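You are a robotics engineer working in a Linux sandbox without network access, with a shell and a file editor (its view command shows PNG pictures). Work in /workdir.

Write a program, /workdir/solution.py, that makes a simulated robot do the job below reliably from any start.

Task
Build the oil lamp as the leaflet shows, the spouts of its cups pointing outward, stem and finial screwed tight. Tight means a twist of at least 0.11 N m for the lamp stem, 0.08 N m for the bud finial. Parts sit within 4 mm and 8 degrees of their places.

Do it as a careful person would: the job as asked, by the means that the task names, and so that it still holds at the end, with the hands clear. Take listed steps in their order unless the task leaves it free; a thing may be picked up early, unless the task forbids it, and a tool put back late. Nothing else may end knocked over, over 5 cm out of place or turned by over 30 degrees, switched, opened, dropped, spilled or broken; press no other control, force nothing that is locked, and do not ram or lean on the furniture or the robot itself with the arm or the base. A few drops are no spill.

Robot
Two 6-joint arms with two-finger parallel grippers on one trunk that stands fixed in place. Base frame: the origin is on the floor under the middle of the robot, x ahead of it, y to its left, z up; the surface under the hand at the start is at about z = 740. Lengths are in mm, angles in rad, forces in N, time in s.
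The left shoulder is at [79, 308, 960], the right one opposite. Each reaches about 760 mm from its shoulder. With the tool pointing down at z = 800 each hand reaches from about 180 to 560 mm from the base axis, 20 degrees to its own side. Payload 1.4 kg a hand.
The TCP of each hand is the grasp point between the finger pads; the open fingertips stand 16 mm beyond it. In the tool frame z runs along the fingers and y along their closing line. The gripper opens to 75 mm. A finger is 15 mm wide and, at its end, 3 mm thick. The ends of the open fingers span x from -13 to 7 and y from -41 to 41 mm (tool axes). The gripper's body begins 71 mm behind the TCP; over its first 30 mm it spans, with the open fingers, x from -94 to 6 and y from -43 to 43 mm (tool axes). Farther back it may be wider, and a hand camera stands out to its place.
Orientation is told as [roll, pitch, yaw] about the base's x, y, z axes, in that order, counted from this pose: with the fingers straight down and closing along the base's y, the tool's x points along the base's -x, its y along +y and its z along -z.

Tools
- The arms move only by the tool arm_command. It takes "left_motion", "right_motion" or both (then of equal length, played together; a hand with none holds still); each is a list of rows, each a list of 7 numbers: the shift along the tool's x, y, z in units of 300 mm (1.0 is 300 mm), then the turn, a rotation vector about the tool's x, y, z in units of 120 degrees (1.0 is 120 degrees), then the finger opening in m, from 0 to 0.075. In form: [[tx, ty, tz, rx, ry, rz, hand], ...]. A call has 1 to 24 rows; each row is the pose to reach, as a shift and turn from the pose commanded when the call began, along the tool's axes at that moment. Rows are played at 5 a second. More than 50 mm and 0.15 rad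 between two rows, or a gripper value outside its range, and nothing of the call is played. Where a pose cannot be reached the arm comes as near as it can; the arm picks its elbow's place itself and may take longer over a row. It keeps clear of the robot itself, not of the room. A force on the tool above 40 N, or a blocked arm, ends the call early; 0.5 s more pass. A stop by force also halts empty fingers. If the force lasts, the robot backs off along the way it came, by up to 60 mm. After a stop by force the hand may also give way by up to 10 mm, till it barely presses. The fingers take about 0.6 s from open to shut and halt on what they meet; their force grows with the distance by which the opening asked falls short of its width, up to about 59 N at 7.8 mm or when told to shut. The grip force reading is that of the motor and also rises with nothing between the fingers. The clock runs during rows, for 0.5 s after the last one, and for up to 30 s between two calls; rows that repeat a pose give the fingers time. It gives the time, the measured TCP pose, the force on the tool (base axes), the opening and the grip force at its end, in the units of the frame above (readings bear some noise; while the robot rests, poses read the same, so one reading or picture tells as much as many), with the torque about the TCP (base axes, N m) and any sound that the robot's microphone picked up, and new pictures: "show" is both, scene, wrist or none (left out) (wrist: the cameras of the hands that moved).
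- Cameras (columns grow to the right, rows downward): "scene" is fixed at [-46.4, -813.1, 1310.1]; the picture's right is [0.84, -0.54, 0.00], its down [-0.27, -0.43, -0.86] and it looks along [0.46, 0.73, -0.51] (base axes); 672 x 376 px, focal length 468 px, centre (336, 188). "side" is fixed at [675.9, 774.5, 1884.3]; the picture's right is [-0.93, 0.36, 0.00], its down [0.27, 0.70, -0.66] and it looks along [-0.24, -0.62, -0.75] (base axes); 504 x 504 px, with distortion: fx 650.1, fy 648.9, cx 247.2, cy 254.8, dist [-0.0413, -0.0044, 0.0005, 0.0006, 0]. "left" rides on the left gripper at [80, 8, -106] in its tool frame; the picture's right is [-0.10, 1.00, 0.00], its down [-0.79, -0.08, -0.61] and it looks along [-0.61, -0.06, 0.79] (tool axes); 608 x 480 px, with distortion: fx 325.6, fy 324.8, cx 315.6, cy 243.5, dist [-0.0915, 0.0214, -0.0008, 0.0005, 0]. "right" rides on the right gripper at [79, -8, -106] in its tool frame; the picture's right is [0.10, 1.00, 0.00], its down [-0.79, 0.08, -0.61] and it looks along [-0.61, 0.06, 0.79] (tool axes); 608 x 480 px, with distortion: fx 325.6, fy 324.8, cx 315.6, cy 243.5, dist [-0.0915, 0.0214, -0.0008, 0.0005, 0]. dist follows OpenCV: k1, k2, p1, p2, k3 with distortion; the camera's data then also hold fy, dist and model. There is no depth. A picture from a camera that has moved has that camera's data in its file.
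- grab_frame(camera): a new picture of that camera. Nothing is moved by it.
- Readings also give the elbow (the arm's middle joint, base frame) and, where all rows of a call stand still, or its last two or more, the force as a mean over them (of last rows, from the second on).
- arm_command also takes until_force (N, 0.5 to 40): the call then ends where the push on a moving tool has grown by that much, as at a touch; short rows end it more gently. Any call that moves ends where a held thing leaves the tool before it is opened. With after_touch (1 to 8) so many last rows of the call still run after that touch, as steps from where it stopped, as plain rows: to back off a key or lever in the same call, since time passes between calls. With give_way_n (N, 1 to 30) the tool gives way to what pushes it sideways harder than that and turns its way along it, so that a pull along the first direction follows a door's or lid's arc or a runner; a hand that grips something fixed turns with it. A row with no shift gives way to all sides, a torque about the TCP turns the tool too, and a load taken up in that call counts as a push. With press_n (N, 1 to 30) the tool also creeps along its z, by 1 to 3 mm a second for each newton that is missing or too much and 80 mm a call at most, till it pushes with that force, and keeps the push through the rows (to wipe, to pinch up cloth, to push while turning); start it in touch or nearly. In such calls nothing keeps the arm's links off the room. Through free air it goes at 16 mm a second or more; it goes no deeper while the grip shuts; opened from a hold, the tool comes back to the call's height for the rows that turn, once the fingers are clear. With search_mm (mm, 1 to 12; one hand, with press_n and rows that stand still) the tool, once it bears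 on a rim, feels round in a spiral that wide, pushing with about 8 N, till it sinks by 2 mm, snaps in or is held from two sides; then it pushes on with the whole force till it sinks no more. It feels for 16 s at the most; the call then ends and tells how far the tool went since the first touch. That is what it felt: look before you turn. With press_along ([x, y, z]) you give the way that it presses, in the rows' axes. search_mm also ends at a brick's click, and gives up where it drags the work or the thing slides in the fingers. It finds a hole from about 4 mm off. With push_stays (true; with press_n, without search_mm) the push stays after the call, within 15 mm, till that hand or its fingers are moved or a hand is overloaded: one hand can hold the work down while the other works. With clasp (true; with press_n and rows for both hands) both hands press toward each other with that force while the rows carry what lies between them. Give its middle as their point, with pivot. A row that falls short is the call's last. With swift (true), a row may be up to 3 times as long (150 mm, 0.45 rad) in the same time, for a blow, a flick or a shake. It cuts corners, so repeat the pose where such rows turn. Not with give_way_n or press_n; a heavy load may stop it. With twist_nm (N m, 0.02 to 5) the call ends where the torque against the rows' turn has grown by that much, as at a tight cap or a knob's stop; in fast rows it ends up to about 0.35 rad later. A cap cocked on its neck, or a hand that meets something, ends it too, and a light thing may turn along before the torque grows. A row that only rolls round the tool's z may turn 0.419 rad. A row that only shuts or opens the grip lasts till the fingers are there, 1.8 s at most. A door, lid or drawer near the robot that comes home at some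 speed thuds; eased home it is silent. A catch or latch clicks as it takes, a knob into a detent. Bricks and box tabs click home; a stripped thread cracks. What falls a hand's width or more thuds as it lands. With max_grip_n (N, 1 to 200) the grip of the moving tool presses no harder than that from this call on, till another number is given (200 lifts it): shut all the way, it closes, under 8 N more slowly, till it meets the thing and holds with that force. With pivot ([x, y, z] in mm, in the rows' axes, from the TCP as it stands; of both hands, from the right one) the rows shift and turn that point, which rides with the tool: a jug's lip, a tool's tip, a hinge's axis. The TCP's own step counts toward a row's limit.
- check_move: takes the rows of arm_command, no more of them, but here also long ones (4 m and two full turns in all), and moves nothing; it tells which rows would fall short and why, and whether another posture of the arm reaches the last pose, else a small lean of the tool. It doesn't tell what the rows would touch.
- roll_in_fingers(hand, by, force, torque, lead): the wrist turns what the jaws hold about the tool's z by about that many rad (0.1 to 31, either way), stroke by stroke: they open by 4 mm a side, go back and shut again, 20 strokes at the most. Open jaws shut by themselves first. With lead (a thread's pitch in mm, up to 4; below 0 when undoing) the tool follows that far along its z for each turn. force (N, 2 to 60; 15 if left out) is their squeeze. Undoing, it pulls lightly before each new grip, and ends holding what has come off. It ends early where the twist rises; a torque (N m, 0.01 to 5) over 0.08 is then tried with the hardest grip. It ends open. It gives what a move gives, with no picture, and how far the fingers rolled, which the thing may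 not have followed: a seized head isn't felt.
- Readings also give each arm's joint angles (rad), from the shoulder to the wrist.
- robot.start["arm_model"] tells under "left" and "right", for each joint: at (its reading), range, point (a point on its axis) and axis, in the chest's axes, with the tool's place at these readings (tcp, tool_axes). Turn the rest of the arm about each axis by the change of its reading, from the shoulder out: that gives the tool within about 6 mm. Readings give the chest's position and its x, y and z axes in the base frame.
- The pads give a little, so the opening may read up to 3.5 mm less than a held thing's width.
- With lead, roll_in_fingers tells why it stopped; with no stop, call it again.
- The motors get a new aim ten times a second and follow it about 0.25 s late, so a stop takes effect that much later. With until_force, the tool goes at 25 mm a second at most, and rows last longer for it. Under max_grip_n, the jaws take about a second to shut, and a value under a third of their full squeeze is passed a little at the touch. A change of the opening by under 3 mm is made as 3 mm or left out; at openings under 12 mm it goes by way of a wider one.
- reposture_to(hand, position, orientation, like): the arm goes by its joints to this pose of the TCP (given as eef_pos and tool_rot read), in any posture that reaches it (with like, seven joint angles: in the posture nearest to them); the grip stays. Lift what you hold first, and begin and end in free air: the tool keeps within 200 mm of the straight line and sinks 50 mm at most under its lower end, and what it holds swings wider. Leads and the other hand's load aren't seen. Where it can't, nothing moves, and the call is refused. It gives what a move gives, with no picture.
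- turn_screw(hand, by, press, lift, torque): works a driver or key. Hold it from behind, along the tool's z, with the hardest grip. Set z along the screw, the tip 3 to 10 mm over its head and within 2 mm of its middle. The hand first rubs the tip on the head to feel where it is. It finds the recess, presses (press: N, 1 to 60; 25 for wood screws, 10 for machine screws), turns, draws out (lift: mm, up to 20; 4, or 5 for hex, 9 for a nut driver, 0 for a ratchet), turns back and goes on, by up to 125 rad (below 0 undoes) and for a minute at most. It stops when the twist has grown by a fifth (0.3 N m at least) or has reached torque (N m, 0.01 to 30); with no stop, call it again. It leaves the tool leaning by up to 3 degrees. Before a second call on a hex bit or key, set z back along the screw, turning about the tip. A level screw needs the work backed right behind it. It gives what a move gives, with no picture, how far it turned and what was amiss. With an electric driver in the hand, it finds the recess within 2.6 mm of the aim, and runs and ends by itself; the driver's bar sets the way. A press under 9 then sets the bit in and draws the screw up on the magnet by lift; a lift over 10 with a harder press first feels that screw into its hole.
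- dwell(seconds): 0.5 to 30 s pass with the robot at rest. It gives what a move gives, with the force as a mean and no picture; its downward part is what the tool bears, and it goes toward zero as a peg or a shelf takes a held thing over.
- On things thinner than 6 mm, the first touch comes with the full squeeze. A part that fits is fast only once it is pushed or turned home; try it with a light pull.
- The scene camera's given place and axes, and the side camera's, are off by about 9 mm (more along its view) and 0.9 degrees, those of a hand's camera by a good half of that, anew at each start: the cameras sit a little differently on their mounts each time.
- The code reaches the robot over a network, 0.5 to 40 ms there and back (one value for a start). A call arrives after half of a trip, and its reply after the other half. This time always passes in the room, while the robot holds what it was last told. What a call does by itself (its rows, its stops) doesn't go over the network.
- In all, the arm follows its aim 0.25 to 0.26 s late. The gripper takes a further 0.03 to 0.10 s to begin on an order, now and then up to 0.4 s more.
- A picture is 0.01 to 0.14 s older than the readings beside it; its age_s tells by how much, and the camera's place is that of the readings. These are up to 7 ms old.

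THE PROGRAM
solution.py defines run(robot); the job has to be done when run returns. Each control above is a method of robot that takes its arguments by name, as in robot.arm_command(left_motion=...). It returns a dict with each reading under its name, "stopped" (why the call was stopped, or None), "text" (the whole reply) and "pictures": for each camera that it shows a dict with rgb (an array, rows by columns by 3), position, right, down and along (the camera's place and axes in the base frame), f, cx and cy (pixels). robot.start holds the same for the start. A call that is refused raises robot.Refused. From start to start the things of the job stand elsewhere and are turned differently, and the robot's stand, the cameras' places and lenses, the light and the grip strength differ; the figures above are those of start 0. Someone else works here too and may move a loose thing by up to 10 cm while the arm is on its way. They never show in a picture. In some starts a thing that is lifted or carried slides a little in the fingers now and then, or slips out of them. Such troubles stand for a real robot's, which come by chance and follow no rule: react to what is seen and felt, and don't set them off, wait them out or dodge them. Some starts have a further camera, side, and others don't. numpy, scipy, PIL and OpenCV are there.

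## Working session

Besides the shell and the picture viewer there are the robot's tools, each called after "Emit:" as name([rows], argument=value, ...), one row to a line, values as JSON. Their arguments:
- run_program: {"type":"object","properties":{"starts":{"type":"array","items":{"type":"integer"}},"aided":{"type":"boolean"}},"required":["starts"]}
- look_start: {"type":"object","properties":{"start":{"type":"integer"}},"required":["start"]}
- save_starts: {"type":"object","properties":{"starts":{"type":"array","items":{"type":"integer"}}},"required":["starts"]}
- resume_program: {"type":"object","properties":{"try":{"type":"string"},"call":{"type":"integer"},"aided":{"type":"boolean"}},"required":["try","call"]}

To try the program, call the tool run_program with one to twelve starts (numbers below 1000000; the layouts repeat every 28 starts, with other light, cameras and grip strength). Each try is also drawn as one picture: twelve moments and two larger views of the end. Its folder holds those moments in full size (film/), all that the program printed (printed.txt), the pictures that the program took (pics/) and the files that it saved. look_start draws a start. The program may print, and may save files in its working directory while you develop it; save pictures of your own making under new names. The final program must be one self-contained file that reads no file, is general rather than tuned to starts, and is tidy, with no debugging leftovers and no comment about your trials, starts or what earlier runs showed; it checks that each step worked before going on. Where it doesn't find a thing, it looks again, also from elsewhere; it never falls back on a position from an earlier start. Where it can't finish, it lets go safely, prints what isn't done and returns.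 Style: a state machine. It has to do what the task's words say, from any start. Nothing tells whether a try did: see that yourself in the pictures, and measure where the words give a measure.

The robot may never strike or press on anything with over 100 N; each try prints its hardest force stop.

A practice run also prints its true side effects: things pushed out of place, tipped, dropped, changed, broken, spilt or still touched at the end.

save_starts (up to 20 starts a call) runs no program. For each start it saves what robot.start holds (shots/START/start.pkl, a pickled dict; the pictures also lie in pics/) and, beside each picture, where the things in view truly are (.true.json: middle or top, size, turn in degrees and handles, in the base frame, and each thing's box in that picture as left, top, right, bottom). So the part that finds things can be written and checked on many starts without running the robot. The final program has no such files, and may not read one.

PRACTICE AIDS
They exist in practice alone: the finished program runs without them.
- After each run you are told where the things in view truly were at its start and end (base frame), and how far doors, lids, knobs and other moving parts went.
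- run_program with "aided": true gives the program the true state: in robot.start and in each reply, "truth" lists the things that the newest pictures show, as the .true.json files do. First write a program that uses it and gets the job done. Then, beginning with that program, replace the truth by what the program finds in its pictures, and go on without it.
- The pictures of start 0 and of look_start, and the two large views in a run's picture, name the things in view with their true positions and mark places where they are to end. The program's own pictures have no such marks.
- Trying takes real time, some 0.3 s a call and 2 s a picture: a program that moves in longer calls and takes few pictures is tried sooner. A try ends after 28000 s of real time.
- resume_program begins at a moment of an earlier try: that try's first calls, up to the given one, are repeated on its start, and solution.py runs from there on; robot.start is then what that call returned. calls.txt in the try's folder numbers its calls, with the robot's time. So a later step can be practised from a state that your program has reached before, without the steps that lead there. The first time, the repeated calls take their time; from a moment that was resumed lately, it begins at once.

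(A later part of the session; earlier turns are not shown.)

Emit:
run_program(starts=[0], aided=true)

```text
start 0: the program ran to its end; ended at 51 s after 47 calls; force stops 0; side effects: none; picture: runs/004_start0/film.png
truly, at the start (base frame, mm): lamp arm middle [404.0, 234.0, 780.0], turned 0.0 degrees; oil cup middle [233.0, -79.0, 762.0], turned -35.0 degrees; lamp arm middle [404.0, 192.0, 780.0], turned 0.0 degrees; oil cup middle [538.0, -293.0, 754.0], turned 128.0 degrees; lamp arm middle [404.0, 150.0, 780.0], turned 0.0 degrees; oil cup middle [286.0, -332.0, 762.0], turned -45.0 degrees; lamp arm middle [404.0, 108.0, 780.0], turned 0.0 degrees; oil cup middle [263.0, -208.0, 762.0], turned 173.0 degrees; lamp arm middle [404.0, 66.0, 780.0], turned 0.0 degrees; oil cup middle [391.0, -331.0, 762.0], turned 112.0 degrees; locking collar middle [301.0, 123.0, 757.0], turned 175.0 degrees; top dish middle [453.0, -438.0, 761.0], turned -117.0 degrees; lamp stem middle [521.0, -118.0, 758.0], turned -89.0 degrees; bud finial middle [349.0, -474.0, 758.0], turned -115.0 degrees; oil lamp base middle [375.0, -100.0, 805.0], turned -90.0 degrees; red pill case middle [280.0, 525.0, 749.0], turned 90.0 degrees
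truly, at the end (base frame, mm): lamp arm middle [404.0, 234.0, 780.0], turned 0.0 degrees; oil cup middle [233.0, -79.0, 762.0], turned -35.0 degrees; lamp arm middle [404.0, 192.0, 780.0], turned 0.0 degrees; oil cup middle [538.0, -293.0, 754.0], turned 128.0 degrees; lamp arm middle [404.0, 150.0, 780.0], turned 0.0 degrees; oil cup middle [286.0, -332.0, 762.0], turned -45.0 degrees; lamp arm middle [404.0, 108.0, 780.0], turned 0.0 degrees; oil cup middle [263.0, -208.0, 762.0], turned 173.0 degrees; lamp arm middle [404.0, 66.0, 780.0], turned 0.0 degrees; oil cup middle [391.0, -331.0, 762.0], turned 112.0 degrees; locking collar middle [301.0, 123.0, 757.0], turned 175.0 degrees; top dish middle [453.0, -438.0, 761.0], turned -117.0 degrees; lamp stem middle [521.0, -118.0, 758.0], turned -89.0 degrees; bud finial middle [349.0, -474.0, 758.0], turned -115.0 degrees; oil lamp base middle [375.0, -100.0, 805.0], turned -90.0 degrees; red felt board middle [365.0, -100.0, 762.0], turned -90.0 degrees
mm and 1.501 rad; no clear posture reaches the last pose from here)', 'right hand would fall short': 'row 1 (row 1: joint 6 at its end (1 is at the shoulder); short by 1.0 mm and 1.501 rad; no clear posture reaches the last pose from here)', 'truth': [{'name': 'lamp arm', 'centre': [404.0, 234.0, 780.0], 'size': [88.0, 22.0, 39.0], 'yaw': 0.0, 'tilt': 2, 'foot_top_z': [758.0, 801.0]}, {'name': 'oil cup', 'centre': [233.0, -79.0, 762.0], 'size': [50.0, 42.0, 27.0], 'yaw': -35.0, 'tilt': 0, 'foot_top_z': [749.0, 776.0]}, {'name': 'lamp arm', 'centre': [404.0, 192.0, 780.0], 'size': [88.0, 22.0, 39.0], 'yaw': 0.0, 'tilt': 2, 'foot_top_z': [758.0, 801.0]}, {'name': 'oil cup', 'centre': [538.0, -293.0, 754.0], 'size': [50.0, 42.0, 27.0], 'yaw': 128.0, 'tilt': 64, 'foot_top_z':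 [719.0, 788.0]}, {'name': 'lamp arm', 'centre': [404.0, 150.0, 780.0], 'size': [88.0, 22.0, 39.0], 'yaw': 0.0, 'tilt': 2, 'foot_top_z': [758.0, 801.0]}, {'name': 'oil cup', 'centre': [286.0, -332.0, 762.0], 'size': [50.0, 42.0, 27.0], 'yaw': -45.0, 'tilt': 0, 'foot_top_z': [749.0, 776.0]}, {'name': 'lamp arm', 'centre': [404.0, 108.0, 780.0], 'size': [88.0, 22.0, 39.0], 'yaw': 0.0, 'tilt': 2, 'foot_top_z': [758.0, 801.0]}, {'name': 'oil cup', 'centre': [263.0, -208.0, 762.0], 'size': [50.0, 42.0, 27.0], 'yaw': 173.0, 'tilt': 0, 'foot_top_z': [749.0, 776.0]}, {'name': 'lamp arm', 'centre': [404.0, 66.0, 780.0], 'size': [88.0, 22.0, 39.0], 'yaw': 0.0, 'tilt': 2, 'foot_top_z': [758.0, 801.0]}, {'name': 'oil cup', 'centre': [391.0, -331.0, 762.0], 'size': [50.0, 42.0, 27.0], 'yaw': 112.0, 'tilt': 0, 'foot_top_z': [749.0, 776.0]}, {'name': 'locking collar', 'centre': [301.0, 123.0, 757.0], 'size': [53.0, 53.0, 16.0], 'yaw': 175.0, 'tilt': 0, 'foot_top_z': [749.0, 765.0]}, {'name': 'top dish', 'centre': [453.0, -438.0, 761.0], 'size': [84.0, 84.0, 24.0], 'yaw': -117.0, 'tilt': 0, 'foot_top_z': [749.0, 773.0]}, {'name': 'lamp stem', 'centre': [521.0, -118.0, 758.0], 'size': [26.0, 26.0, 90.0], 'yaw': -89.0, 'tilt': 82, 'foot_top_z': [735.0, 782.0]}, {'name': 'bud finial', 'centre': [349.0, -474.0, 758.0], 'size': [22.0, 22.0, 43.0], 'yaw': -115.0, 'tilt': 68, 'foot_top_z': [740.0, 777.0]}, {'name': 'oil lamp base', 'centre': [375.0, -100.0, 805.0], 'size': [124.0, 124.0, 113.0], 'yaw': -90.0, 'tilt': 0, 'foot_top_z': [749.0, 862.0]}, {'name': 'red felt board', 'centre': [365.0, -100.0, 762.0], 'size': [740.0, 320.0, 45.0], 'yaw': -90.0, 'tilt': 0, 'foot_top_z': [740.0, 785.0]}], 'pictures': {}}
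```

```bash
cd /workdir; ls -R runs/004_start0 | head -50; cut -c1-260 runs/004_start0/printed.txt; head -5 runs/004_start0/calls.txt | cut -c1-300
```

```text
runs/004_start0:
calls.txt
film
film.png
log.pkl
pics
printed.txt
solution.py

runs/004_start0/film:
00_0s.png
01_5s.png
02_11s.png
03_11s.png
04_17s.png
05_22s.png
06_28s.png
07_33s.png
08_38s.png
09_38s.png
10_46s.png
11_51s.png

runs/004_start0/pics:
000_left.json
000_left.png
000_right.json
000_right.png
000_scene.json
000_scene.png
000_side.json
000_side.png
001_right.json
001_right.png
046_right.json
046_right.png
047_right.json
047_right.png
049_right.json
049_right.png
050_right.json
050_right.png
051_right.json
051_right.png
053_right.json
053_right.png
054_right.json
054_right.png
['stopped', 'text', 'time', 'left_eef_pos', 'left_tool_rot', 'left_contact_force', 'left_moment', 'left_opening', 'left_gripper_force', 'left_joint angles', 'left_elbow', 'right_eef_pos', 'right_tool_rot', 'right_contact_force', 'right_moment', 'right_opening'
[{'name': 'lamp arm', 'centre': [404.0, 234.0, 780.0], 'size': [88.0, 22.0, 39.0], 'yaw': 0.0, 'tilt': 2, 'foot_top_z': [758.0, 801.0]}, {'name': 'oil cup', 'centre': [233.0, -79.0, 762.0], 'size': [50.0, 42.0, 27.0], 'yaw': -35.0, 'tilt': 0, 'foot_top_z': [74
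go [ 330. -100.  950.] err [-2.6 -3.1  2.5] [0.46 0.52 0.57] F [-4.0, -2.9, -2.1] t 1.8 real 0.83 None
time: 1.8
left_eef_pos: [291.8, 413.9, 982.0]
left_tool_rot: [-0.002, 0.012, 0.01]
left_contact_force: [-0.2, -0.2, 0.5]
left_moment: [-0.01, 0.02, 0.03]
left_opening: 75.0
left_gripper_force: 0.2
left_joint angles: [-0.391, 0.112, 0.0, 1.703, 1.34, 1.574, -0.38]
left_elbow: [105.8, 319.0, 1222.1]
right_eef_pos: [327.4, -103.1, 952.5]
right_tool_rot: [0.008, 0.009, 0.01]
right_contact_force: [-4.0, -2.9, -2.1]
right_moment: [0.0, 0.0, -0.02]
right_opening: 75.0
right_gripper_force: 0.0
right_joint angles: [0.56, 0.377, 0.0, 1.485, 1.281, 1.559, 0.55]
right_elbow: [159.0, -237.8, 1205.0]
right joints allow a turn about the tool's z of: [1.396, -2.793]
chest position: [0.0, 0.0, 960.0]
chest axes: [[1.0, 0.0, 0.0], [0.0, 1.0, 0.0], [0.0, 0.0, 1.0]]
['stopped', 'text', 'time', 'left_eef_pos', 'left_tool_rot', 'left_contact_force', 'left_moment', 'left_opening', 'left_gripper_force', 'left_joint angles', 'left_elbow', 'right_eef_pos', 'right_tool_rot', 'right_contact_force', 'right_moment', 'right_opening'
go [ 330. -100.  950.] err [-2.5 -2.9  2.5] [0.51 0.4  0.4 ] F [-2.7, -3.2, -1.9] t 2.7 real 0.23 None
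go [ 330. -100.  950.] err [-2.4 -2.8  2.5] [0.51 0.4  0.4 ] F [-3.0, -1.4, -2.4] t 3.6 real 0.24 None
go [ 331. -100.  950.] err [-3.4 -2.8  2.6] [0.51 0.4  0.4 ] F [-3.4, -2.5, -0.7] t 4.5 real 0.22 None
go [ 332. -100.  950.] err [-3.2 -2.   3.3] [0.63 0.29 0.4 ] F [-3.6, -2.1, -1.2] t 5.5 real 0.25 None
go [ 333. -100.  950.] err [-3.6 -2.   2.5] [0.63 0.29 0.4 ] F [-3.5, -2.2, -1.7] t 6.4 real 0.41 None
go [ 334. -100.  950.] err [-3.2 -1.7  3.1] [0.69 0.17 0.29] F [-4.1, -2.1, -1.0] t 7.3 real 0.26 None
go [ 335. -100.  950.] err [-3.6 -2.1  2.4] [0.57 0.17 0.23] F [-3.9, -1.3, -2.3] t 8.2 real 0.27 None
go [ 336. -100.  950.] err [-2.9 -1.   2.9] [0.69 0.12 0.23] F [-4.0, -2.0, -1.2] t 9.1 real 0.25 None
go [ 335. -100.  950.] err [-2.1 -0.6  3. ] [0.8  0.12 0.29] F [-3.0, -2.2, -0.8] t 10.1 real 0.23 None
go [ 334. -100.  950.] err [-1.  -0.5  3. ] [0.8  0.   0.29] F [-1.3, -0.4, -0.2] t 11.0 real 0.23 None
go [ 333. -100.  950.] err [-0.3 -0.1  3. ] [0.8  0.   0.29] F [-1.5, -0.2, 0.6] t 11.9 real 0.35 None
go [ 332. -100.  950.] err [0.4 0.3 3. ] [0.8  0.06 0.4 ] F [0.9, 1.1, 1.4] t 12.8 real 0.22 None
go [ 331. -100.  950.] err [1.3 0.4 3. ] [0.8  0.06 0.4 ] F [1.0, 1.4, -0.1] t 13.8 real 0.22 None
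go [ 330. -100.  950.] err [2.2 0.4 2.9] [0.8  0.06 0.4 ] F [1.7, -0.1, 1.5] t 14.7 real 0.23 None
go [330. -99. 950.] err [ 1.7 -0.5  2.7] [0.69 0.12 0.17] F [2.1, -0.5, 1.6] t 15.6 real 0.23 None
go [330. -98. 950.] err [ 1.6 -1.4  2.6] [0.69 0.12 0.17] F [1.5, 0.5, 0.8] t 16.5 real 0.23 None
go [330. -97. 950.] err [ 1.  -1.5  2.4] [0.69 0.12 0.17] F [0.9, -0.2, 0.8] t 17.4 real 0.34 None
go [330. -96. 950.] err [ 0.1 -2.   2.3] [0.69 0.17 0.17] F [1.3, 0.0, -0.2] t 18.4 real 0.24 None
go [330. -95. 950.] err [-0.1 -1.6  2.3] [0.69 0.17 0.29] F [-1.2, -1.0, 0.3] t 19.3 real 0.23 None
go [330. -94. 950.] err [-0.2 -2.3  2.3] [0.69 0.17 0.17] F [-0.9, -1.3, -0.4] t 20.2 real 0.25 None
go [330. -95. 950.] err [-0.2 -1.3  2.2] [0.69 0.17 0.17] F [-1.6, -1.9, -0.4] t 21.1 real 0.23 None
go [330. -96. 950.] err [-0.2 -0.4  2.2] [0.69 0.12 0.17] F [0.9, 0.0, 0.2] t 22.1 real 0.24 None
go [330. -97. 950.] err [-0.3  0.6  2.2] [0.69 0.17 0.17] F [1.6, -0.2, 0.7] t 23.0 real 0.38 None
go [330. -98. 950.] err [-0.1  1.3  2.2] [0.69 0.17 0.17] F [1.5, -0.2, 1.2] t 23.9 real 0.22 None
go [330. -99. 950.] err [-0.1  2.1  2.2] [0.69 0.17 0.17] F [0.7, 0.0, 0.3] t 24.8 real 0.23 None
go [ 330. -100.  950.] err [0.1 2.9 2.2] [0.69 0.17 0.11] F [2.8, 1.0, 2.5] t 25.7 real 0.22 None
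go [ 330. -100.  951.] err [-0.3  2.7  1.3] [0.69 0.17 0.11] F [0.8, 1.0, 0.8] t 26.7 real 0.23 None
go [ 330. -100.  952.] err [-0.3  2.6  0.2] [0.57 0.17 0.11] F [1.6, 0.7, 0.8] t 27.6 real 0.26 None
go [ 330. -100.  953.] err [-0.6  2.6 -0.7] [0.57 0.29 0.11] F [-0.7, -0.1, -1.0] t 28.5 real 0.34 None
go [ 330. -100.  954.] err [-0.4  2.2 -1.7] [0.57 0.29 0.11] F [-0.6, -1.1, -1.0] t 29.4 real 0.25 None
go [ 330. -100.  955.] err [-0.4  2.3 -2.7] [0.57 0.29 0.11] F [0.4, 0.1, -1.6] t 30.3 real 0.23 None
go [ 330. -100.  956.] err [-0.8  2.  -3.5] [0.46 0.4  0.11] F [0.0, -0.2, -1.5] t 31.3 real 0.23 None
go [ 330. -100.  955.] err [-0.9  1.4 -2.4] [ 0.46  0.4  -0.  ] F [-1.7, -0.9, -1.0] t 32.2 real 0.22 None
go [ 330. -100.  954.] err [-0.7  1.7 -1.4] [ 0.46  0.4  -0.  ] F [0.1, -0.2, -0.3] t 33.1 real 0.23 None
go [ 330. -100.  953.] err [-0.5  1.6 -0.5] [ 0.46  0.4  -0.  ] F [1.2, 0.7, 0.4] t 34.0 real 0.32 None
go [ 330. -100.  952.] err [-0.7  1.9  0.5] [0.46 0.4  0.11] F [0.8, 0.4, 0.2] t 35.0 real 0.23 None
go [ 330. -100.  951.] err [-0.5  1.7  1.5] [ 0.52  0.29 -0.  ] F [1.2, 0.6, 1.0] t 35.9 real 0.21 None
go [ 330. -100.  950.] err [-0.7  1.9  2.4] [0.52 0.29 0.11] F [1.1, 1.0, 1.0] t 36.8 real 0.21 None
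['stopped', 'text', 'taken', 'truth', 'pictures'] taken 0.43267035484313965
go [ 370. -100.  900.] err [-7.5 -0.2  4.5] [ 0.29  0.69 -0.29] F [-4.9, -2.4, -0.5] t 38.1 real 0.69 None
go [ 345. -100.  890.] err [-2.7 -2.  -5.8] [-0.29  1.72  0.41] F [3.9, 1.7, 0.4] t 39.1 real 0.64 None
go [ 375. -100.  900.] err [-2.1 -0.9  2.1] [ 0.62 -0.   -1.26] F [-3.8, -2.8, -1.2] t 41.8 real 1.53 None
go [ 375. -100.  900.] err [-2.5  2.2 -5.1] [-0.03  1.29  1.44] F [3.5, 1.9, 0.1] t 46.3 real 1.62 None
go [ 330. -100.  900.] err [-0.5 -0.6 -2.8] [ 0.22  1.49 -0.87] F [2.5, 2.4, -0.1] t 49.1 real 1.06 None
go [ 400. -100.  950.] err [-20.5  -1.1 -14.9] [ -0.45 -19.65  -0.27] F [-4.6, -2.7, -1.3] t 51.0 real 0.89 None
{'stopped': None, 'text': 'right hand would fall short: row 1 (row 1: joint 6 at its end (1 is at the shoulder); short by 1.0 mm and 1.501 rad; no clear posture reaches the last pose from here)', 'right hand would fall short': 'row 1 (row 1: joint 6 at its end
1 1.8 s arm_command
2 2.7 s arm_command
3 3.6 s arm_command
4 4.5 s arm_command
5 5.5 s arm_command
```

```bash
cd /workdir; cat > tools/mont.py <<'E'
import cv2,sys,numpy as np
# mont.py out cols scale [crop x0,y0,x1,y1] files...
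out,cols,sc=sys.argv[1],int(sys.argv[2]),float(sys.argv[3]); fs=sys.argv[4:]
crop=None
if ',' in fs[0]: crop=list(map(int,fs[0].split(','))); fs=fs[1:]
ims=[]
for f in fs:
    im=cv2.imread(f)
    if crop: im=im[crop[1]:crop[3],crop[0]:crop[2]]
    im=cv2.resize(im,None,fx=sc,fy=sc,interpolation=cv2.INTER_CUBIC if sc>1 else cv2.INTER_AREA)
    cv2.putText(im,f.split('/')[-1][:-4],(4,14),0,0.45,(0,255,255),1); ims.append(im)
h=max(i.shape[0] for i in ims); w=max(i.shape[1] for i in ims)
ims=[cv2.copyMakeBorder(i,0,h-i.shape[0],0,w-i.shape[1],0) for i in ims]
while len(ims)%cols: ims.append(np.zeros_like(ims[0]))
cv2.imwrite(out,np.vstack([np.hstack(ims[i:i+cols]) for i in range(0,len(ims),cols)]))
E
python3 tools/mont.py tmp/a.png 2 1 runs/004_start0/pics/0{47,49,50,51,53,54}_right.png
```

```text
(no output)
```

View /workdir/tmp/a.png

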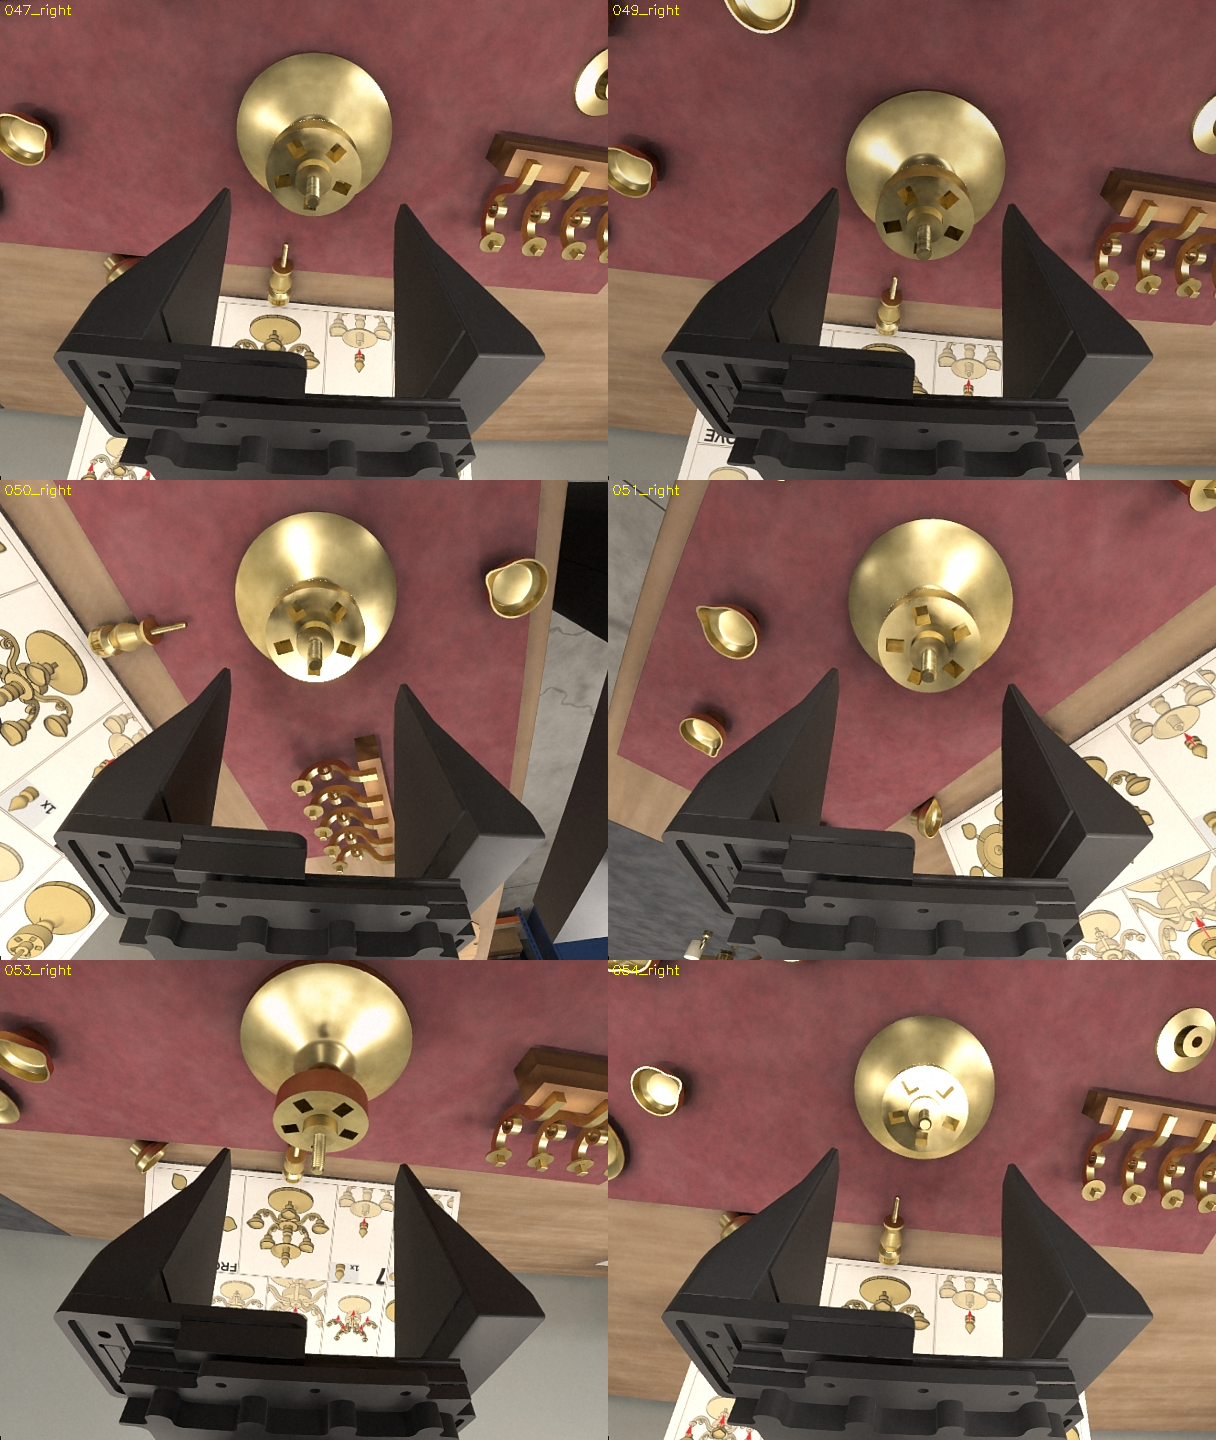

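```bash
cd /workdir; mkdir -p dev; cat > dev/kin.py <<'E'
import numpy as np
from scipy.spatial.transform import Rotation as Rot
R0=np.diag([-1.,1,-1])
def rpy(r): return Rot.from_euler('xyz',r).as_matrix()@R0
def rv(w): return Rot.from_rotvec(w).as_matrix()
def T(R=None,p=None):
    M=np.eye(4)
    if R is not None: M[:3,:3]=R
    if p is not None: M[:3,3]=p
    return M
def inv(M): return T(M[:3,:3].T,-M[:3,:3].T@M[:3,3])
def wrap(a): return (a+np.pi)%(2*np.pi)-np.pi
class Kin:
    J=[0,1,3,4,5,6]
    def __init__(s,m,chest):
        s.at=np.array(m['at'])[s.J]; s.range=np.array(m['range'])[s.J]
        s.point=np.array(m['point'])[s.J]+chest; s.axis=np.array(m['axis'])[s.J]
        s.axis/=np.linalg.norm(s.axis,axis=1)[:,None]
        s.home=T(Rot.from_matrix(np.array(m['tool_axes']).T).as_matrix(),np.array(m['tcp'])+chest)
        P,A=s.point,s.axis
        t=np.linalg.lstsq(np.c_[A[4],-A[5]],P[5]-P[4],rcond=None)[0]
        W=P[4]+t[0]*A[4]
        s.w=(inv(s.home)@[*W,1])[:3]
        s.r0=np.linalg.norm((P[1]-P[0])[:2]); s.l=[np.linalg.norm(P[2]-P[1]),np.linalg.norm(P[3]-P[2]),np.linalg.norm(W-P[3])]
        s.sign=np.ones(6); s.off=np.zeros(6)
        a0=s.angles(s.home)[0]
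        for j in range(6):
            q=s.at.copy(); q[j]+=0.02
            s.sign[j]=np.sign(wrap(s.angles(s.fk(q))[0][j]-a0[j]))
        s.off=s.at-s.sign*a0
    def fk(s,q):
        M=np.eye(4)
        for p,a,d in zip(s.point,s.axis,q-s.at):
            R=rv(a*d); M=M@T(R,p-R@p)
        return M@s.home
    def angles(s,M):
        R=M[...,:3,:3]; W=M[...,:3,3]+R@s.w
        d=W-s.point[0]; az=np.arctan2(d[...,1],d[...,0]); c,n=np.cos(az),np.sin(az)
        z=R[...,2]; zr=z[...,0]*c+z[...,1]*n; zn=-z[...,0]*n+z[...,1]*c
        u=np.arctan2(z[...,2],zr)
        r=np.hypot(d[...,0],d[...,1])-s.r0-s.l[2]*np.cos(u); h=W[...,2]-s.point[1][2]-s.l[2]*np.sin(u)
        D=np.hypot(r,h); l1,l2=s.l[:2]
        el=np.arccos(np.clip((D*D-l1*l1-l2*l2)/(2*l1*l2),-1,1))
        up=np.arctan2(h,r)+np.arctan2(l2*np.sin(el),l1+l2*np.cos(el))
        ax=np.stack([-np.sin(u)*c,-np.sin(u)*n,np.cos(u)],-1)
        roll=np.arctan2((ax*R[...,1]).sum(-1),-(ax*R[...,0]).sum(-1))
        return np.stack([az,up,el,wrap(up-el-u),np.arcsin(np.clip(zn,-1,1)),roll],-1),l1+l2-D
    def ik(s,M):
        a,slack=s.angles(M); q=s.off+s.sign*a
        m=np.minimum(q-s.range[:,0],s.range[:,1]-q)
        return q,np.minimum(m.min(-1),slack/100)
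E
python3 - <<'E'
import sys; sys.path.insert(0,'/workdir/dev')
from kin import *
import pickle
np.set_printoptions(precision=3,suppress=True)
d=pickle.load(open('/workdir/shots/0/start.pkl','rb'))
K={h:Kin(d['arm_model'][h],np.array(d['chest position'])) for h in('left','right')}
for h,k in K.items(): print(h,k.w,k.r0,k.l,k.sign,k.off)
log=pickle.load(open('/workdir/runs/004_start0/log.pkl','rb'))
k=K['right']
for o in log:
    q=np.array(o['right_joint angles'])[k.J]; M=T(rpy(o['right_tool_rot']),o['right_eef_pos'])
    print(k.fk(q)[:3,3]-M[:3,3],k.ik(M)[0]-q,k.ik(M)[1].round(2))
# reach of TCP radius vs height and tilt
for z in [760,800,850,900,950,1000]:
    row=[]
    for tilt in [0,10,20,30,45,60,90]:
        r=np.arange(50,800,2.)
        Ms=np.array([T(rpy([0,-np.radians(tilt),0]),[60+x,-300,z]) for x in r])
        ok=k.ik(Ms)[1]>0.03
        row.append(f'{tilt}:{r[ok].min():.0f}-{r[ok].max():.0f}' if ok.any() else f'{tilt}:none')
    print(z,row)
E
```

```text
left [ -43.94     0.033 -166.265] 20.00024999843753 [np.float64(264.02912718107456), np.float64(252.22626746633668), np.float64(74.01552566917596)] [-1. -1.  1.  1.  1. -1.] [ 0.     1.571  0.24  -0.24   1.571  0.   ]
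right [ -44.032    0.041 -166.294] 19.947180251855148 [np.float64(263.9825751825299), np.float64(252.23165939270987), np.float64(74.00000821480488)] [ 1. -1.  1.  1. -1.  1.] [-0.     1.571  0.24  -0.24   1.571  0.   ]
[-0.041  0.153  0.096] [-0.     0.002 -0.002  0.002  0.    -0.   ] 0.25
[-0.007 -0.027 -0.07 ] [ 0.     0.001 -0.001  0.001  0.    -0.001] 0.37
[ 0.055 -0.171 -0.493] [ 0.    -0.001 -0.     0.    -0.     0.   ] 0.45
[-0.307 -0.338  0.053] [ 0.     0.002 -0.003  0.001  0.     0.   ] 0.38
[-0.456  0.188 -0.293] [-0.001  0.    -0.001  0.    -0.    -0.001] 0.43
[-0.346 -0.128 -0.214] [-0.001  0.001 -0.002  0.    -0.001 -0.001] 0.93
[ 0.014  0.449 -0.196] [-0.001  0.    -0.001  0.002  0.001  0.001] 0.03
760 ['0:60-486', '10:100-528', '20:144-572', '30:190-614', '45:252-670', '60:320-716', '90:588-748']
800 ['0:50-482', '10:58-524', '20:106-566', '30:164-610', '45:242-670', '60:300-718', '90:570-760']
850 ['0:50-472', '10:50-512', '20:50-556', '30:70-600', '45:138-662', '60:286-716', '90:534-768']
900 ['0:50-450', '10:50-496', '20:50-540', '30:50-586', '45:116-652', '60:182-708', '90:476-772']
950 ['0:50-410', '10:50-472', '20:50-518', '30:50-564', '45:88-634', '60:160-696', '90:348-772']
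1000 ['0:108-340', '10:82-430', '20:66-490', '30:56-538', '45:88-610', '60:124-678', '90:300-766']
```

```bash
cd /workdir; cat > dev/probe.py <<'E'
import numpy as np, time, pickle
from kin import *
np.set_printoptions(precision=2,suppress=True,linewidth=200)
class Arm:
    def __init__(s,robot,h):
        s.r=robot; s.h=h; s.last=robot.start
        s.M=s.read(); s.g=min(0.075,robot.start[h+'_opening']/1000); s.log=[]
        s.k=Kin(robot.start['arm_model'][h],np.array([0,0,960.]))
    def read(s): return T(rpy(s.last[s.h+'_tool_rot']),s.last[s.h+'_eef_pos'])
    def go(s,M,g=None,step=30,astep=0.12,hold=1,quiet=False,**kw):
        if g is not None: s.g=g
        if s.k.ik(M)[1]<0: print('UNREACHABLE',M[:3,3],s.k.ik(M)); return None
        show=kw.pop('show',None)
        while True:
            D=inv(s.M)@M; d=D[:3,3]; w=Rot.from_matrix(D[:3,:3]).as_rotvec()
            n=max(1,int(np.ceil(max(np.linalg.norm(d)/step,np.linalg.norm(w)/astep))))
            m=min(n,24-hold)
            rows=[[*(d*(i+1)/n/300),*(w*(i+1)/n/np.radians(120)),s.g] for i in range(m)]
            if m==n:
                rows+=[rows[-1]]*hold
                if show: kw['show']=show
            s.last=s.r.arm_command(**{s.h+'_motion':[[float(x) for x in r] for r in rows]},**kw)
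            s.M=s.M@T(rv(w*m/n),d*m/n)
            if m==n or s.last['stopped']: break
        o=s.last
        if o['pictures']: s.log.append(o)
        if not quiet: print('go',s.M[:3,3],'err',s.read()[:3,3]-s.M[:3,3],np.degrees(Rot.from_matrix(s.read()[:3,:3]@s.M[:3,:3].T).as_rotvec()),'F',o[s.h+'_contact_force'],'open',o[s.h+'_opening'],o[s.h+'_gripper_force'],'t',o['time'],o['stopped'])
        return o
    def snap(s,cam=None):
        o=s.r.grab_frame(camera=cam or s.h); s.log.append({**s.last,'pictures':o['pictures'],'truth':o.get('truth')}); return o
def P(p,yaw=0,tilt=0,az=None):
    "tool pose: yaw deg about the vertical, then leaning outward by tilt deg toward azimuth az"
    az=yaw if az is None else az
    a=np.radians(az)
    return T(rv(np.radians(tilt)*np.array([np.sin(a),-np.cos(a),0]))@rpy([0,0,np.radians(yaw)]),p)
def truth(o,name): return [(t['centre'],t['yaw'],t['tilt']) for t in o.get('truth') or [] if name in t['name']]
E
cat > solution.py <<'E'
import sys; sys.path.insert(0,'/workdir/dev')
from probe import *
def run(robot):
    a=Arm(robot,'right')
    a.go(P([375,-100,900]))
    o=a.go(P([378,-100,832]),show='wrist',step=10); print(truth(o,'base'))
    o=a.go(P([378,-100,832]),g=0,max_grip_n=50,hold=6,show='wrist'); print(truth(o,'base'))
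    for z in [836,840,845,850,860]:
        o=a.go(P([378,-100,z]),step=5,hold=3,show='wrist'); print(truth(o,'base'),o['text'][:0])
        if o['stopped']: break
    pickle.dump(a.log,open('log.pkl','wb'))
E
```

```text
(no output)
```

Emit:
run_program(starts=[0], aided=true)

```text
start 0: the program ran to its end; ended at 13 s after 8 calls; force stops 0; side effects: diya base is still touched; picture: runs/005_start0/film.png
truly, at the start (base frame, mm): lamp arm middle [404.0, 234.0, 780.0], turned 0.0 degrees; oil cup middle [233.0, -79.0, 762.0], turned -35.0 degrees; lamp arm middle [404.0, 192.0, 780.0], turned 0.0 degrees; oil cup middle [538.0, -293.0, 754.0], turned 128.0 degrees; lamp arm middle [404.0, 150.0, 780.0], turned 0.0 degrees; oil cup middle [286.0, -332.0, 762.0], turned -45.0 degrees; lamp arm middle [404.0, 108.0, 780.0], turned 0.0 degrees; oil cup middle [263.0, -208.0, 762.0], turned 173.0 degrees; lamp arm middle [404.0, 66.0, 780.0], turned 0.0 degrees; oil cup middle [391.0, -331.0, 762.0], turned 112.0 degrees; locking collar middle [301.0, 123.0, 757.0], turned 175.0 degrees; top dish middle [453.0, -438.0, 761.0], turned -117.0 degrees; lamp stem middle [521.0, -118.0, 758.0], turned -89.0 degrees; bud finial middle [349.0, -474.0, 758.0], turned -115.0 degrees; oil lamp base middle [375.0, -100.0, 805.0], turned -90.0 degrees; red pill case middle [280.0, 525.0, 749.0], turned 90.0 degrees
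truly, at the end (base frame, mm): lamp arm middle [404.0, 234.0, 780.0], turned 0.0 degrees; oil cup middle [233.0, -79.0, 762.0], turned -35.0 degrees; lamp arm middle [404.0, 192.0, 780.0], turned 0.0 degrees; oil cup middle [538.0, -293.0, 754.0], turned 128.0 degrees; lamp arm middle [404.0, 150.0, 780.0], turned 0.0 degrees; oil cup middle [286.0, -332.0, 762.0], turned -45.0 degrees; lamp arm middle [404.0, 108.0, 780.0], turned 0.0 degrees; oil cup middle [263.0, -208.0, 762.0], turned 173.0 degrees; lamp arm middle [404.0, 66.0, 780.0], turned 0.0 degrees; oil cup middle [391.0, -331.0, 762.0], turned 112.0 degrees; locking collar middle [301.0, 123.0, 757.0], turned 175.0 degrees; top dish middle [453.0, -438.0, 761.0], turned -117.0 degrees; lamp stem middle [521.0, -118.0, 758.0], turned -90.0 degrees; bud finial middle [349.0, -474.0, 758.0], turned -115.0 degrees; oil lamp base middle [375.0, -100.0, 805.0], turned -90.0 degrees; red felt board middle [365.0, -100.0, 762.0], turned -90.0 degrees
go [ 375. -100.  900.] err [-1.3 -2.3  2.7] [0.46 0.52 0.69] F [-4.4, -2.8, -1.4] open 75.0 0.0 t 2.0 None
go [ 378. -100.  832.] err [2.7 1.7 9.4] [ 1.09 -0.63  0.29] F [-0.8, 0.1, 2.2] open 75.0 0.1 t 4.1 None
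[([375.0, -100.0, 805.0], -90.0, 0)]
go [ 378. -100.  832.] err [2.4 2.  7.7] [ 1.09 -0.63  0.29] F [0.0, -0.7, 3.0] open 58.8 46.4 t 6.6 None
[([375.0, -100.0, 805.0], -90.0, 0)]
go [ 378. -100.  836.] err [2.2 1.9 3.9] [ 1.09 -0.63  0.29] F [-0.5, 0.2, 1.0] open 58.8 47.1 t 8.0 None
[([375.0, -100.0, 805.0], -90.0, 0)] 
go [ 378. -100.  840.] err [1.9 1.4 0.2] [ 0.98 -0.51  0.29] F [-0.4, -1.3, -0.1] open 58.8 46.8 t 9.3 None
[([375.0, -100.0, 805.0], -90.0, 0)] 
go [ 378. -100.  845.] err [ 1.5  1.  -4.5] [ 0.86 -0.4   0.23] F [-2.1, -1.6, -4.5] open 58.8 47.2 t 10.6 None
[([375.0, -100.0, 805.0], -90.0, 0)] 
go [ 378. -100.  850.] err [ 1.3  1.  -9.2] [ 0.92 -0.29  0.17] F [-3.5, -1.3, -5.6] open 58.8 46.8 t 11.9 None
[([375.0, -100.0, 805.0], -90.0, 0)] 
go [ 378. -100.  860.] err [  0.9   0.9 -18.7] [ 0.92 -0.29  0.17] F [-4.0, -1.8, -10.6] open 58.8 46.6 t 13.5 None
[([375.0, -100.0, 805.0], -90.0, 0)]
```

```bash
cd /workdir; cat > solution.py <<'E'
import sys; sys.path.insert(0,'/workdir/dev')
from probe import *
def run(robot):
    a=Arm(robot,'right'); a.M=P([378,-100,860]); a.g=0
    for yaw in [3,6,10,15,0]:
        o=a.go(P([378,-100,850],yaw),step=5,hold=2); print(truth(o,'base'),o['right_moment'])
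    for y in [-105,-110,-120,-100]:
        o=a.go(P([378,y,850]),step=5,hold=2); print(truth(o,'base'),o['right_moment'])
    for z in [870,880,840]:
        o=a.go(P([378,-100,z]),step=5,hold=3,show='wrist'); print(truth(o,'base'))
        if o['stopped']: break
    pickle.dump(a.log,open('log.pkl','wb'))
E
```

```text
(no output)
```

Emit:
resume_program(try="runs/005_start0", call=8, aided=true)

```text
start 0: the program ran to its end; ended at 30 s after 12 calls; force stops 0; side effects: diya base is still touched; picture: runs/006_start0/film.png
truly, at the start (base frame, mm): lamp arm middle [404.0, 234.0, 780.0], turned 0.0 degrees; oil cup middle [233.0, -79.0, 762.0], turned -35.0 degrees; lamp arm middle [404.0, 192.0, 780.0], turned 0.0 degrees; oil cup middle [538.0, -293.0, 754.0], turned 128.0 degrees; lamp arm middle [404.0, 150.0, 780.0], turned 0.0 degrees; oil cup middle [286.0, -332.0, 762.0], turned -45.0 degrees; lamp arm middle [404.0, 108.0, 780.0], turned 0.0 degrees; oil cup middle [263.0, -208.0, 762.0], turned 173.0 degrees; lamp arm middle [404.0, 66.0, 780.0], turned 0.0 degrees; oil cup middle [391.0, -331.0, 762.0], turned 112.0 degrees; locking collar middle [301.0, 123.0, 757.0], turned 175.0 degrees; top dish middle [453.0, -438.0, 761.0], turned -117.0 degrees; lamp stem middle [521.0, -118.0, 758.0], turned -89.0 degrees; bud finial middle [349.0, -474.0, 758.0], turned -115.0 degrees; oil lamp base middle [375.0, -100.0, 805.0], turned -90.0 degrees; red pill case middle [280.0, 525.0, 749.0], turned 90.0 degrees
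truly, at the end (base frame, mm): lamp arm middle [404.0, 234.0, 780.0], turned 0.0 degrees; oil cup middle [233.0, -79.0, 762.0], turned -35.0 degrees; lamp arm middle [404.0, 192.0, 780.0], turned 0.0 degrees; oil cup middle [538.0, -293.0, 754.0], turned 128.0 degrees; lamp arm middle [404.0, 150.0, 780.0], turned 0.0 degrees; oil cup middle [286.0, -332.0, 762.0], turned -45.0 degrees; lamp arm middle [404.0, 108.0, 780.0], turned 0.0 degrees; oil cup middle [263.0, -208.0, 762.0], turned 173.0 degrees; lamp arm middle [404.0, 66.0, 780.0], turned 0.0 degrees; oil cup middle [391.0, -331.0, 762.0], turned 112.0 degrees; locking collar middle [301.0, 123.0, 757.0], turned 175.0 degrees; top dish middle [453.0, -438.0, 761.0], turned -117.0 degrees; lamp stem middle [522.0, -118.0, 758.0], turned -90.0 degrees; bud finial middle [349.0, -474.0, 758.0], turned -116.0 degrees; oil lamp base middle [383.0, -104.0, 805.0], turned -89.0 degrees; red felt board middle [365.0, -100.0, 762.0], turned -90.0 degrees
go [ 378. -100.  850.] err [ 1.3  1.5 -9.1] [ 0.93 -0.25 -1.91] F [-4.8, -3.1, -6.6] open 58.8 47.1 t 14.8 None
[([375.0, -100.0, 805.0], -89.0, 0)] [0.32, 0.04, -0.11]
go [ 378. -100.  850.] err [ 1.8  1.5 -9.3] [ 0.96 -0.44 -2.39] F [-4.4, -1.8, -5.7] open 58.8 46.9 t 15.9 None
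[([376.0, -100.0, 805.0], -87.0, 0)] [0.14, -0.02, -0.21]
go [ 378. -100.  850.] err [ 2.   1.1 -9.2] [ 0.94 -0.44 -2.49] F [-4.7, -2.2, -6.1] open 58.8 46.4 t 17.1 None
[([377.0, -101.0, 805.0], -83.0, 0)] [0.1, -0.03, -0.28]
go [ 378. -100.  850.] err [ 3.   1.3 -8.8] [ 1.08 -0.56 -2.67] F [-4.3, -2.4, -6.3] open 58.8 47.0 t 18.2 None
[([378.0, -101.0, 805.0], -78.0, 0)] [0.15, 0.0, -0.23]
go [ 378. -100.  850.] err [-4.3  2.2 -8.2] [0.04 1.32 1.89] F [-0.1, -0.3, -4.6] open 58.8 46.8 t 19.7 None
[([367.0, -98.0, 806.0], -88.0, 1)] [0.4, -0.05, 0.15]
go [ 378. -105.  850.] err [-4.7  5.9 -8.9] [0.61 1.73 1.37] F [1.6, 1.4, -3.8] open 58.8 46.7 t 20.8 None
[([367.0, -99.0, 805.0], -89.0, 0)] [0.47, 0.0, 0.11]
go [ 378. -110.  850.] err [-4.4 10.3 -8.9] [0.67 1.5  1.19] F [2.5, 5.0, -3.0] open 58.8 46.9 t 22.0 None
[([367.0, -99.0, 805.0], -89.0, 0)] [-0.34, 0.06, 0.07]
go [ 378. -120.  850.] err [-3.3 17.4 -7.8] [1.83 1.04 0.38] F [3.8, 7.4, -0.8] open 58.8 46.8 t 23.3 None
[([368.0, -100.0, 807.0], -90.0, 1)] [-0.39, 0.04, -0.07]
go [ 378. -100.  850.] err [-4.2  0.  -9.1] [ 0.63  0.57 -0.  ] F [-5.3, -3.0, -7.0] open 58.8 47.2 t 25.0 None
[([369.0, -101.0, 805.0], -90.0, 0)] [0.34, -0.08, 0.06]
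go [ 378. -100.  870.] err [ -0.8  -2.8 -23.6] [-0.92  0.4   0.  ] F [-4.5, -2.9, -12.5] open 58.8 46.9 t 26.9 None
[([374.0, -105.0, 810.0], -90.0, 4)]
go [ 378. -100.  880.] err [ -1.6  -3.3 -28.4] [-1.2   0.8   0.01] F [-3.6, -2.8, -13.3] open 58.8 47.0 t 28.5 None
[([373.0, -106.0, 814.0], -90.0, 3)]
go [ 378. -100.  840.] err [-0.1 -1.   9.1] [-0.69  0.52  0.  ] F [2.5, 1.2, 0.2] open 34.8 0.1 t 29.9 stopped in row 6 (right hand): the held thing left the tool; the commanded pose is now the measured one
[([383.0, -104.0, 805.0], -89.0, 0)]
```

```bash
cd /workdir; cat > solution.py <<'E'
import sys; sys.path.insert(0,'/workdir/dev')
from probe import *
def run(robot):
    a=Arm(robot,'right')
    a.go(P([375,-100,900]))
    o=a.go(P([374,-101,814]),show='wrist',step=10); print(truth(o,'base'))
    o=a.go(P([374,-101,814]),g=0,max_grip_n=200,hold=6,show='wrist'); print(truth(o,'base'))
    for p,yaw in [([374,-101,830],0),([374,-101,835],20),([374,-101,835],45),([374,-130,835],45),([374,-160,835],45),([374,-190,835],45),([374,-220,835],45),([374,-205,820],45)]:
        o=a.go(P(p,yaw),step=8,hold=2,show='wrist'); print(truth(o,'base'),o['right_moment'])
        if o['stopped']: break
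    a.go(a.M,g=0.075,hold=4)
    a.go(P([374,-205,920],45),show='wrist')
    pickle.dump(a.log,open('log.pkl','wb'))
E
```

```text
(no output)
```

Emit:
run_program(starts=[0], aided=true)

```text
start 0: the program ran to its end; ended at 23 s after 13 calls; force stops 0; side effects: none; picture: runs/007_start0/film.png
truly, at the start (base frame, mm): lamp arm middle [404.0, 234.0, 780.0], turned 0.0 degrees; oil cup middle [233.0, -79.0, 762.0], turned -35.0 degrees; lamp arm middle [404.0, 192.0, 780.0], turned 0.0 degrees; oil cup middle [538.0, -293.0, 754.0], turned 128.0 degrees; lamp arm middle [404.0, 150.0, 780.0], turned 0.0 degrees; oil cup middle [286.0, -332.0, 762.0], turned -45.0 degrees; lamp arm middle [404.0, 108.0, 780.0], turned 0.0 degrees; oil cup middle [263.0, -208.0, 762.0], turned 173.0 degrees; lamp arm middle [404.0, 66.0, 780.0], turned 0.0 degrees; oil cup middle [391.0, -331.0, 762.0], turned 112.0 degrees; locking collar middle [301.0, 123.0, 757.0], turned 175.0 degrees; top dish middle [453.0, -438.0, 761.0], turned -117.0 degrees; lamp stem middle [521.0, -118.0, 758.0], turned -89.0 degrees; bud finial middle [349.0, -474.0, 758.0], turned -115.0 degrees; oil lamp base middle [375.0, -100.0, 805.0], turned -90.0 degrees; red pill case middle [280.0, 525.0, 749.0], turned 90.0 degrees
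truly, at the end (base frame, mm): lamp arm middle [404.0, 234.0, 780.0], turned 0.0 degrees; oil cup middle [233.0, -79.0, 762.0], turned -35.0 degrees; lamp arm middle [404.0, 192.0, 780.0], turned 0.0 degrees; oil cup middle [538.0, -293.0, 754.0], turned 128.0 degrees; lamp arm middle [404.0, 150.0, 780.0], turned 0.0 degrees; oil cup middle [286.0, -332.0, 762.0], turned -45.0 degrees; lamp arm middle [404.0, 108.0, 780.0], turned 0.0 degrees; oil cup middle [263.0, -208.0, 762.0], turned 173.0 degrees; lamp arm middle [404.0, 66.0, 780.0], turned 0.0 degrees; oil cup middle [391.0, -331.0, 762.0], turned 112.0 degrees; locking collar middle [301.0, 123.0, 757.0], turned 175.0 degrees; top dish middle [453.0, -438.0, 761.0], turned -117.0 degrees; lamp stem middle [522.0, -118.0, 758.0], turned -89.0 degrees; bud finial middle [349.0, -474.0, 758.0], turned -115.0 degrees; oil lamp base middle [379.0, -203.0, 805.0], turned -45.0 degrees; red felt board middle [365.0, -100.0, 762.0], turned -90.0 degrees
go [ 375. -100.  900.] err [-0.4 -2.4  3. ] [0.57 0.29 0.51] F [-4.2, -2.8, -1.4] open 75.0 0.0 t 1.9 None
go [ 374. -101.  814.] err [2.9 0.9 9. ] [ 1.09 -0.8   0.18] F [-0.8, 0.1, 2.2] open 75.0 0.1 t 4.5 None
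[([375.0, -100.0, 805.0], -90.0, 0)]
go [ 374. -101.  814.] err [3.3 2.4 8.5] [ 1.38 -0.8   0.12] F [-1.2, -0.8, 4.1] open 59.3 58.9 t 6.6 None
[([375.0, -100.0, 805.0], -90.0, 0)]
go [ 374. -101.  830.] err [ 2.1  1.7 -6.3] [ 1.32 -0.51  0.12] F [-1.5, -1.3, -4.7] open 59.3 58.7 t 7.9 None
[([375.0, -100.0, 805.0], -90.0, 0)] [0.37, -0.15, 0.01]
go [ 374. -101.  835.] err [  1.6   4.8 -11.1] [ 1.64 -0.71 -2.05] F [-3.6, -1.1, -6.8] open 59.3 59.1 t 9.5 None
[([375.0, -98.0, 805.0], -72.0, 0)] [0.19, 0.01, -0.2]
go [ 374. -101.  835.] err [ -0.3   5.  -11. ] [ 1.9  0.  -2.3] F [-1.9, -1.1, -6.4] open 59.3 59.1 t 11.2 None
[([374.0, -98.0, 805.0], -48.0, 0)] [0.14, 0.0, -0.25]
go [ 374. -130.  835.] err [  1.4  17.8 -11.1] [ 2.19 -0.33 -0.06] F [3.3, 6.4, -2.9] open 59.3 58.8 t 12.9 None
[([374.0, -112.0, 805.0], -45.0, 0)] [-0.25, -0.01, -0.02]
go [ 374. -160.  835.] err [  3.2  16.7 -11.3] [ 2.43 -0.57  0.06] F [2.6, 7.0, -3.9] open 59.3 58.9 t 14.7 None
[([376.0, -143.0, 805.0], -45.0, 0)] [-0.25, -0.05, 0.05]
go [ 374. -190.  835.] err [  4.7  16.8 -11.2] [ 2.47 -0.69 -0.06] F [3.4, 5.8, -2.4] open 59.3 59.0 t 16.4 None
[([378.0, -173.0, 805.0], -45.0, 0)] [-0.21, 0.01, -0.02]
go [ 374. -220.  835.] err [  6.2  16.6 -11.4] [ 2.51 -0.65  0.12] F [4.0, 6.0, -4.0] open 59.3 59.2 t 18.1 None
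[([379.0, -203.0, 805.0], -45.0, 0)] [-0.26, -0.14, 0.01]
go [ 374. -205.  820.] err [6.1 4.8 2.6] [ 2.56 -0.84  0.4 ] F [1.4, -0.9, 2.5] open 59.3 58.6 t 19.7 None
[([379.0, -203.0, 805.0], -45.0, 0)] [0.54, 0.25, 0.04]
go [ 374. -205.  820.] err [5.6 2.2 3. ] [ 1.26 -1.01  0.21] F [-0.3, -1.3, 1.2] open 75.0 0.2 t 21.4 None
go [ 374. -205.  920.] err [ -2.2   0.2 -10.7] [0.36 1.34 0.08] F [0.0, -0.5, -2.0] open 75.0 0.0 t 22.9 None
```

```bash
cd /workdir; cat > solution.py <<'E'
import sys; sys.path.insert(0,'/workdir/dev')
from probe import *
def view(a,tag,target,yaw,tilt,back,up=0):
    M=P([0,0,0],yaw,tilt)
    cam=M[:3,:3]@np.array([79,0,-106.]); d=-cam/np.linalg.norm(cam)
    M[:3,3]=np.array(target)-d*back+[0,0,up]
    if a.k.ik(M)[1]<0.02: print('skip',tag,yaw,tilt); return
    H=a.M.copy(); H[2,3]=max(H[2,3],905); a.go(H,quiet=True)
    H=M.copy(); H[2,3]=max(H[2,3],905); a.go(H,quiet=True)
    a.go(M,step=15,hold=3,quiet=True); a.snap(); a.log[-1]['tag']=(tag,yaw,tilt); print(len(a.log)-1,tag,yaw,tilt,a.last['stopped'])
def run(robot):
    a=Arm(robot,'right'); b=Arm(robot,'left')
    for yaw,tilt,back,up in [(30,45,45,15),(30,45,90,0),(30,20,40,20),(70,0,25,30),(-30,0,25,30)]: view(a,'base',[375,-100,825],yaw,tilt,back,up)
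    for yaw,tilt,back,up in [(0,42,10,22),(40,42,10,22),(-40,42,10,22),(0,15,0,25),(0,-15,0,35),(90,-15,0,35)]: view(a,'cup',[391,-331,765],yaw,tilt,back,up)
    for yaw,tilt,back,up in [(90,20,10,35),(-80,20,10,35),(-30,20,10,40),(30,20,10,40)]: view(a,'tipped',[538,-293,755],yaw,tilt,back,up)
    for yaw,tilt,back,up in [(-40,42,45,22),(-40,15,20,25),(-40,-5,10,35)]: view(a,'dish',[453,-438,765],yaw,tilt,back,up)
    for yaw,tilt,back,up in [(-25,42,0,22),(-70,42,0,22),(65,10,0,22),(-25,0,0,25),(-115,0,0,25)]: view(a,'finial',[349,-474,758],yaw,tilt,back,up)
    for yaw,tilt,back,up in [(90,20,0,30),(0,15,0,35),(-60,10,0,30),(60,20,0,30)]: view(a,'stem',[521,-118,758],yaw,tilt,back,up)
    a.go(P([300,-300,950]))
    for yaw,tilt,back,up in [(-90,42,15,25),(-80,25,5,30),(-45,42,15,25),(0,42,15,25),(0,0,0,35),(-90,0,0,35),(60,0,0,35),(-120,10,0,35),(0,-15,0,45)]: view(b,'arm',[404,234,780],yaw,tilt,back,up)
    for yaw,tilt,back,up in [(-45,42,10,28),(-45,10,0,28),(-45,-15,0,35)]: view(b,'collar',[301,123,757],yaw,tilt,back,up)
    pickle.dump(a.log+b.log,open('log.pkl','wb'))
E
```

```text
(no output)
```

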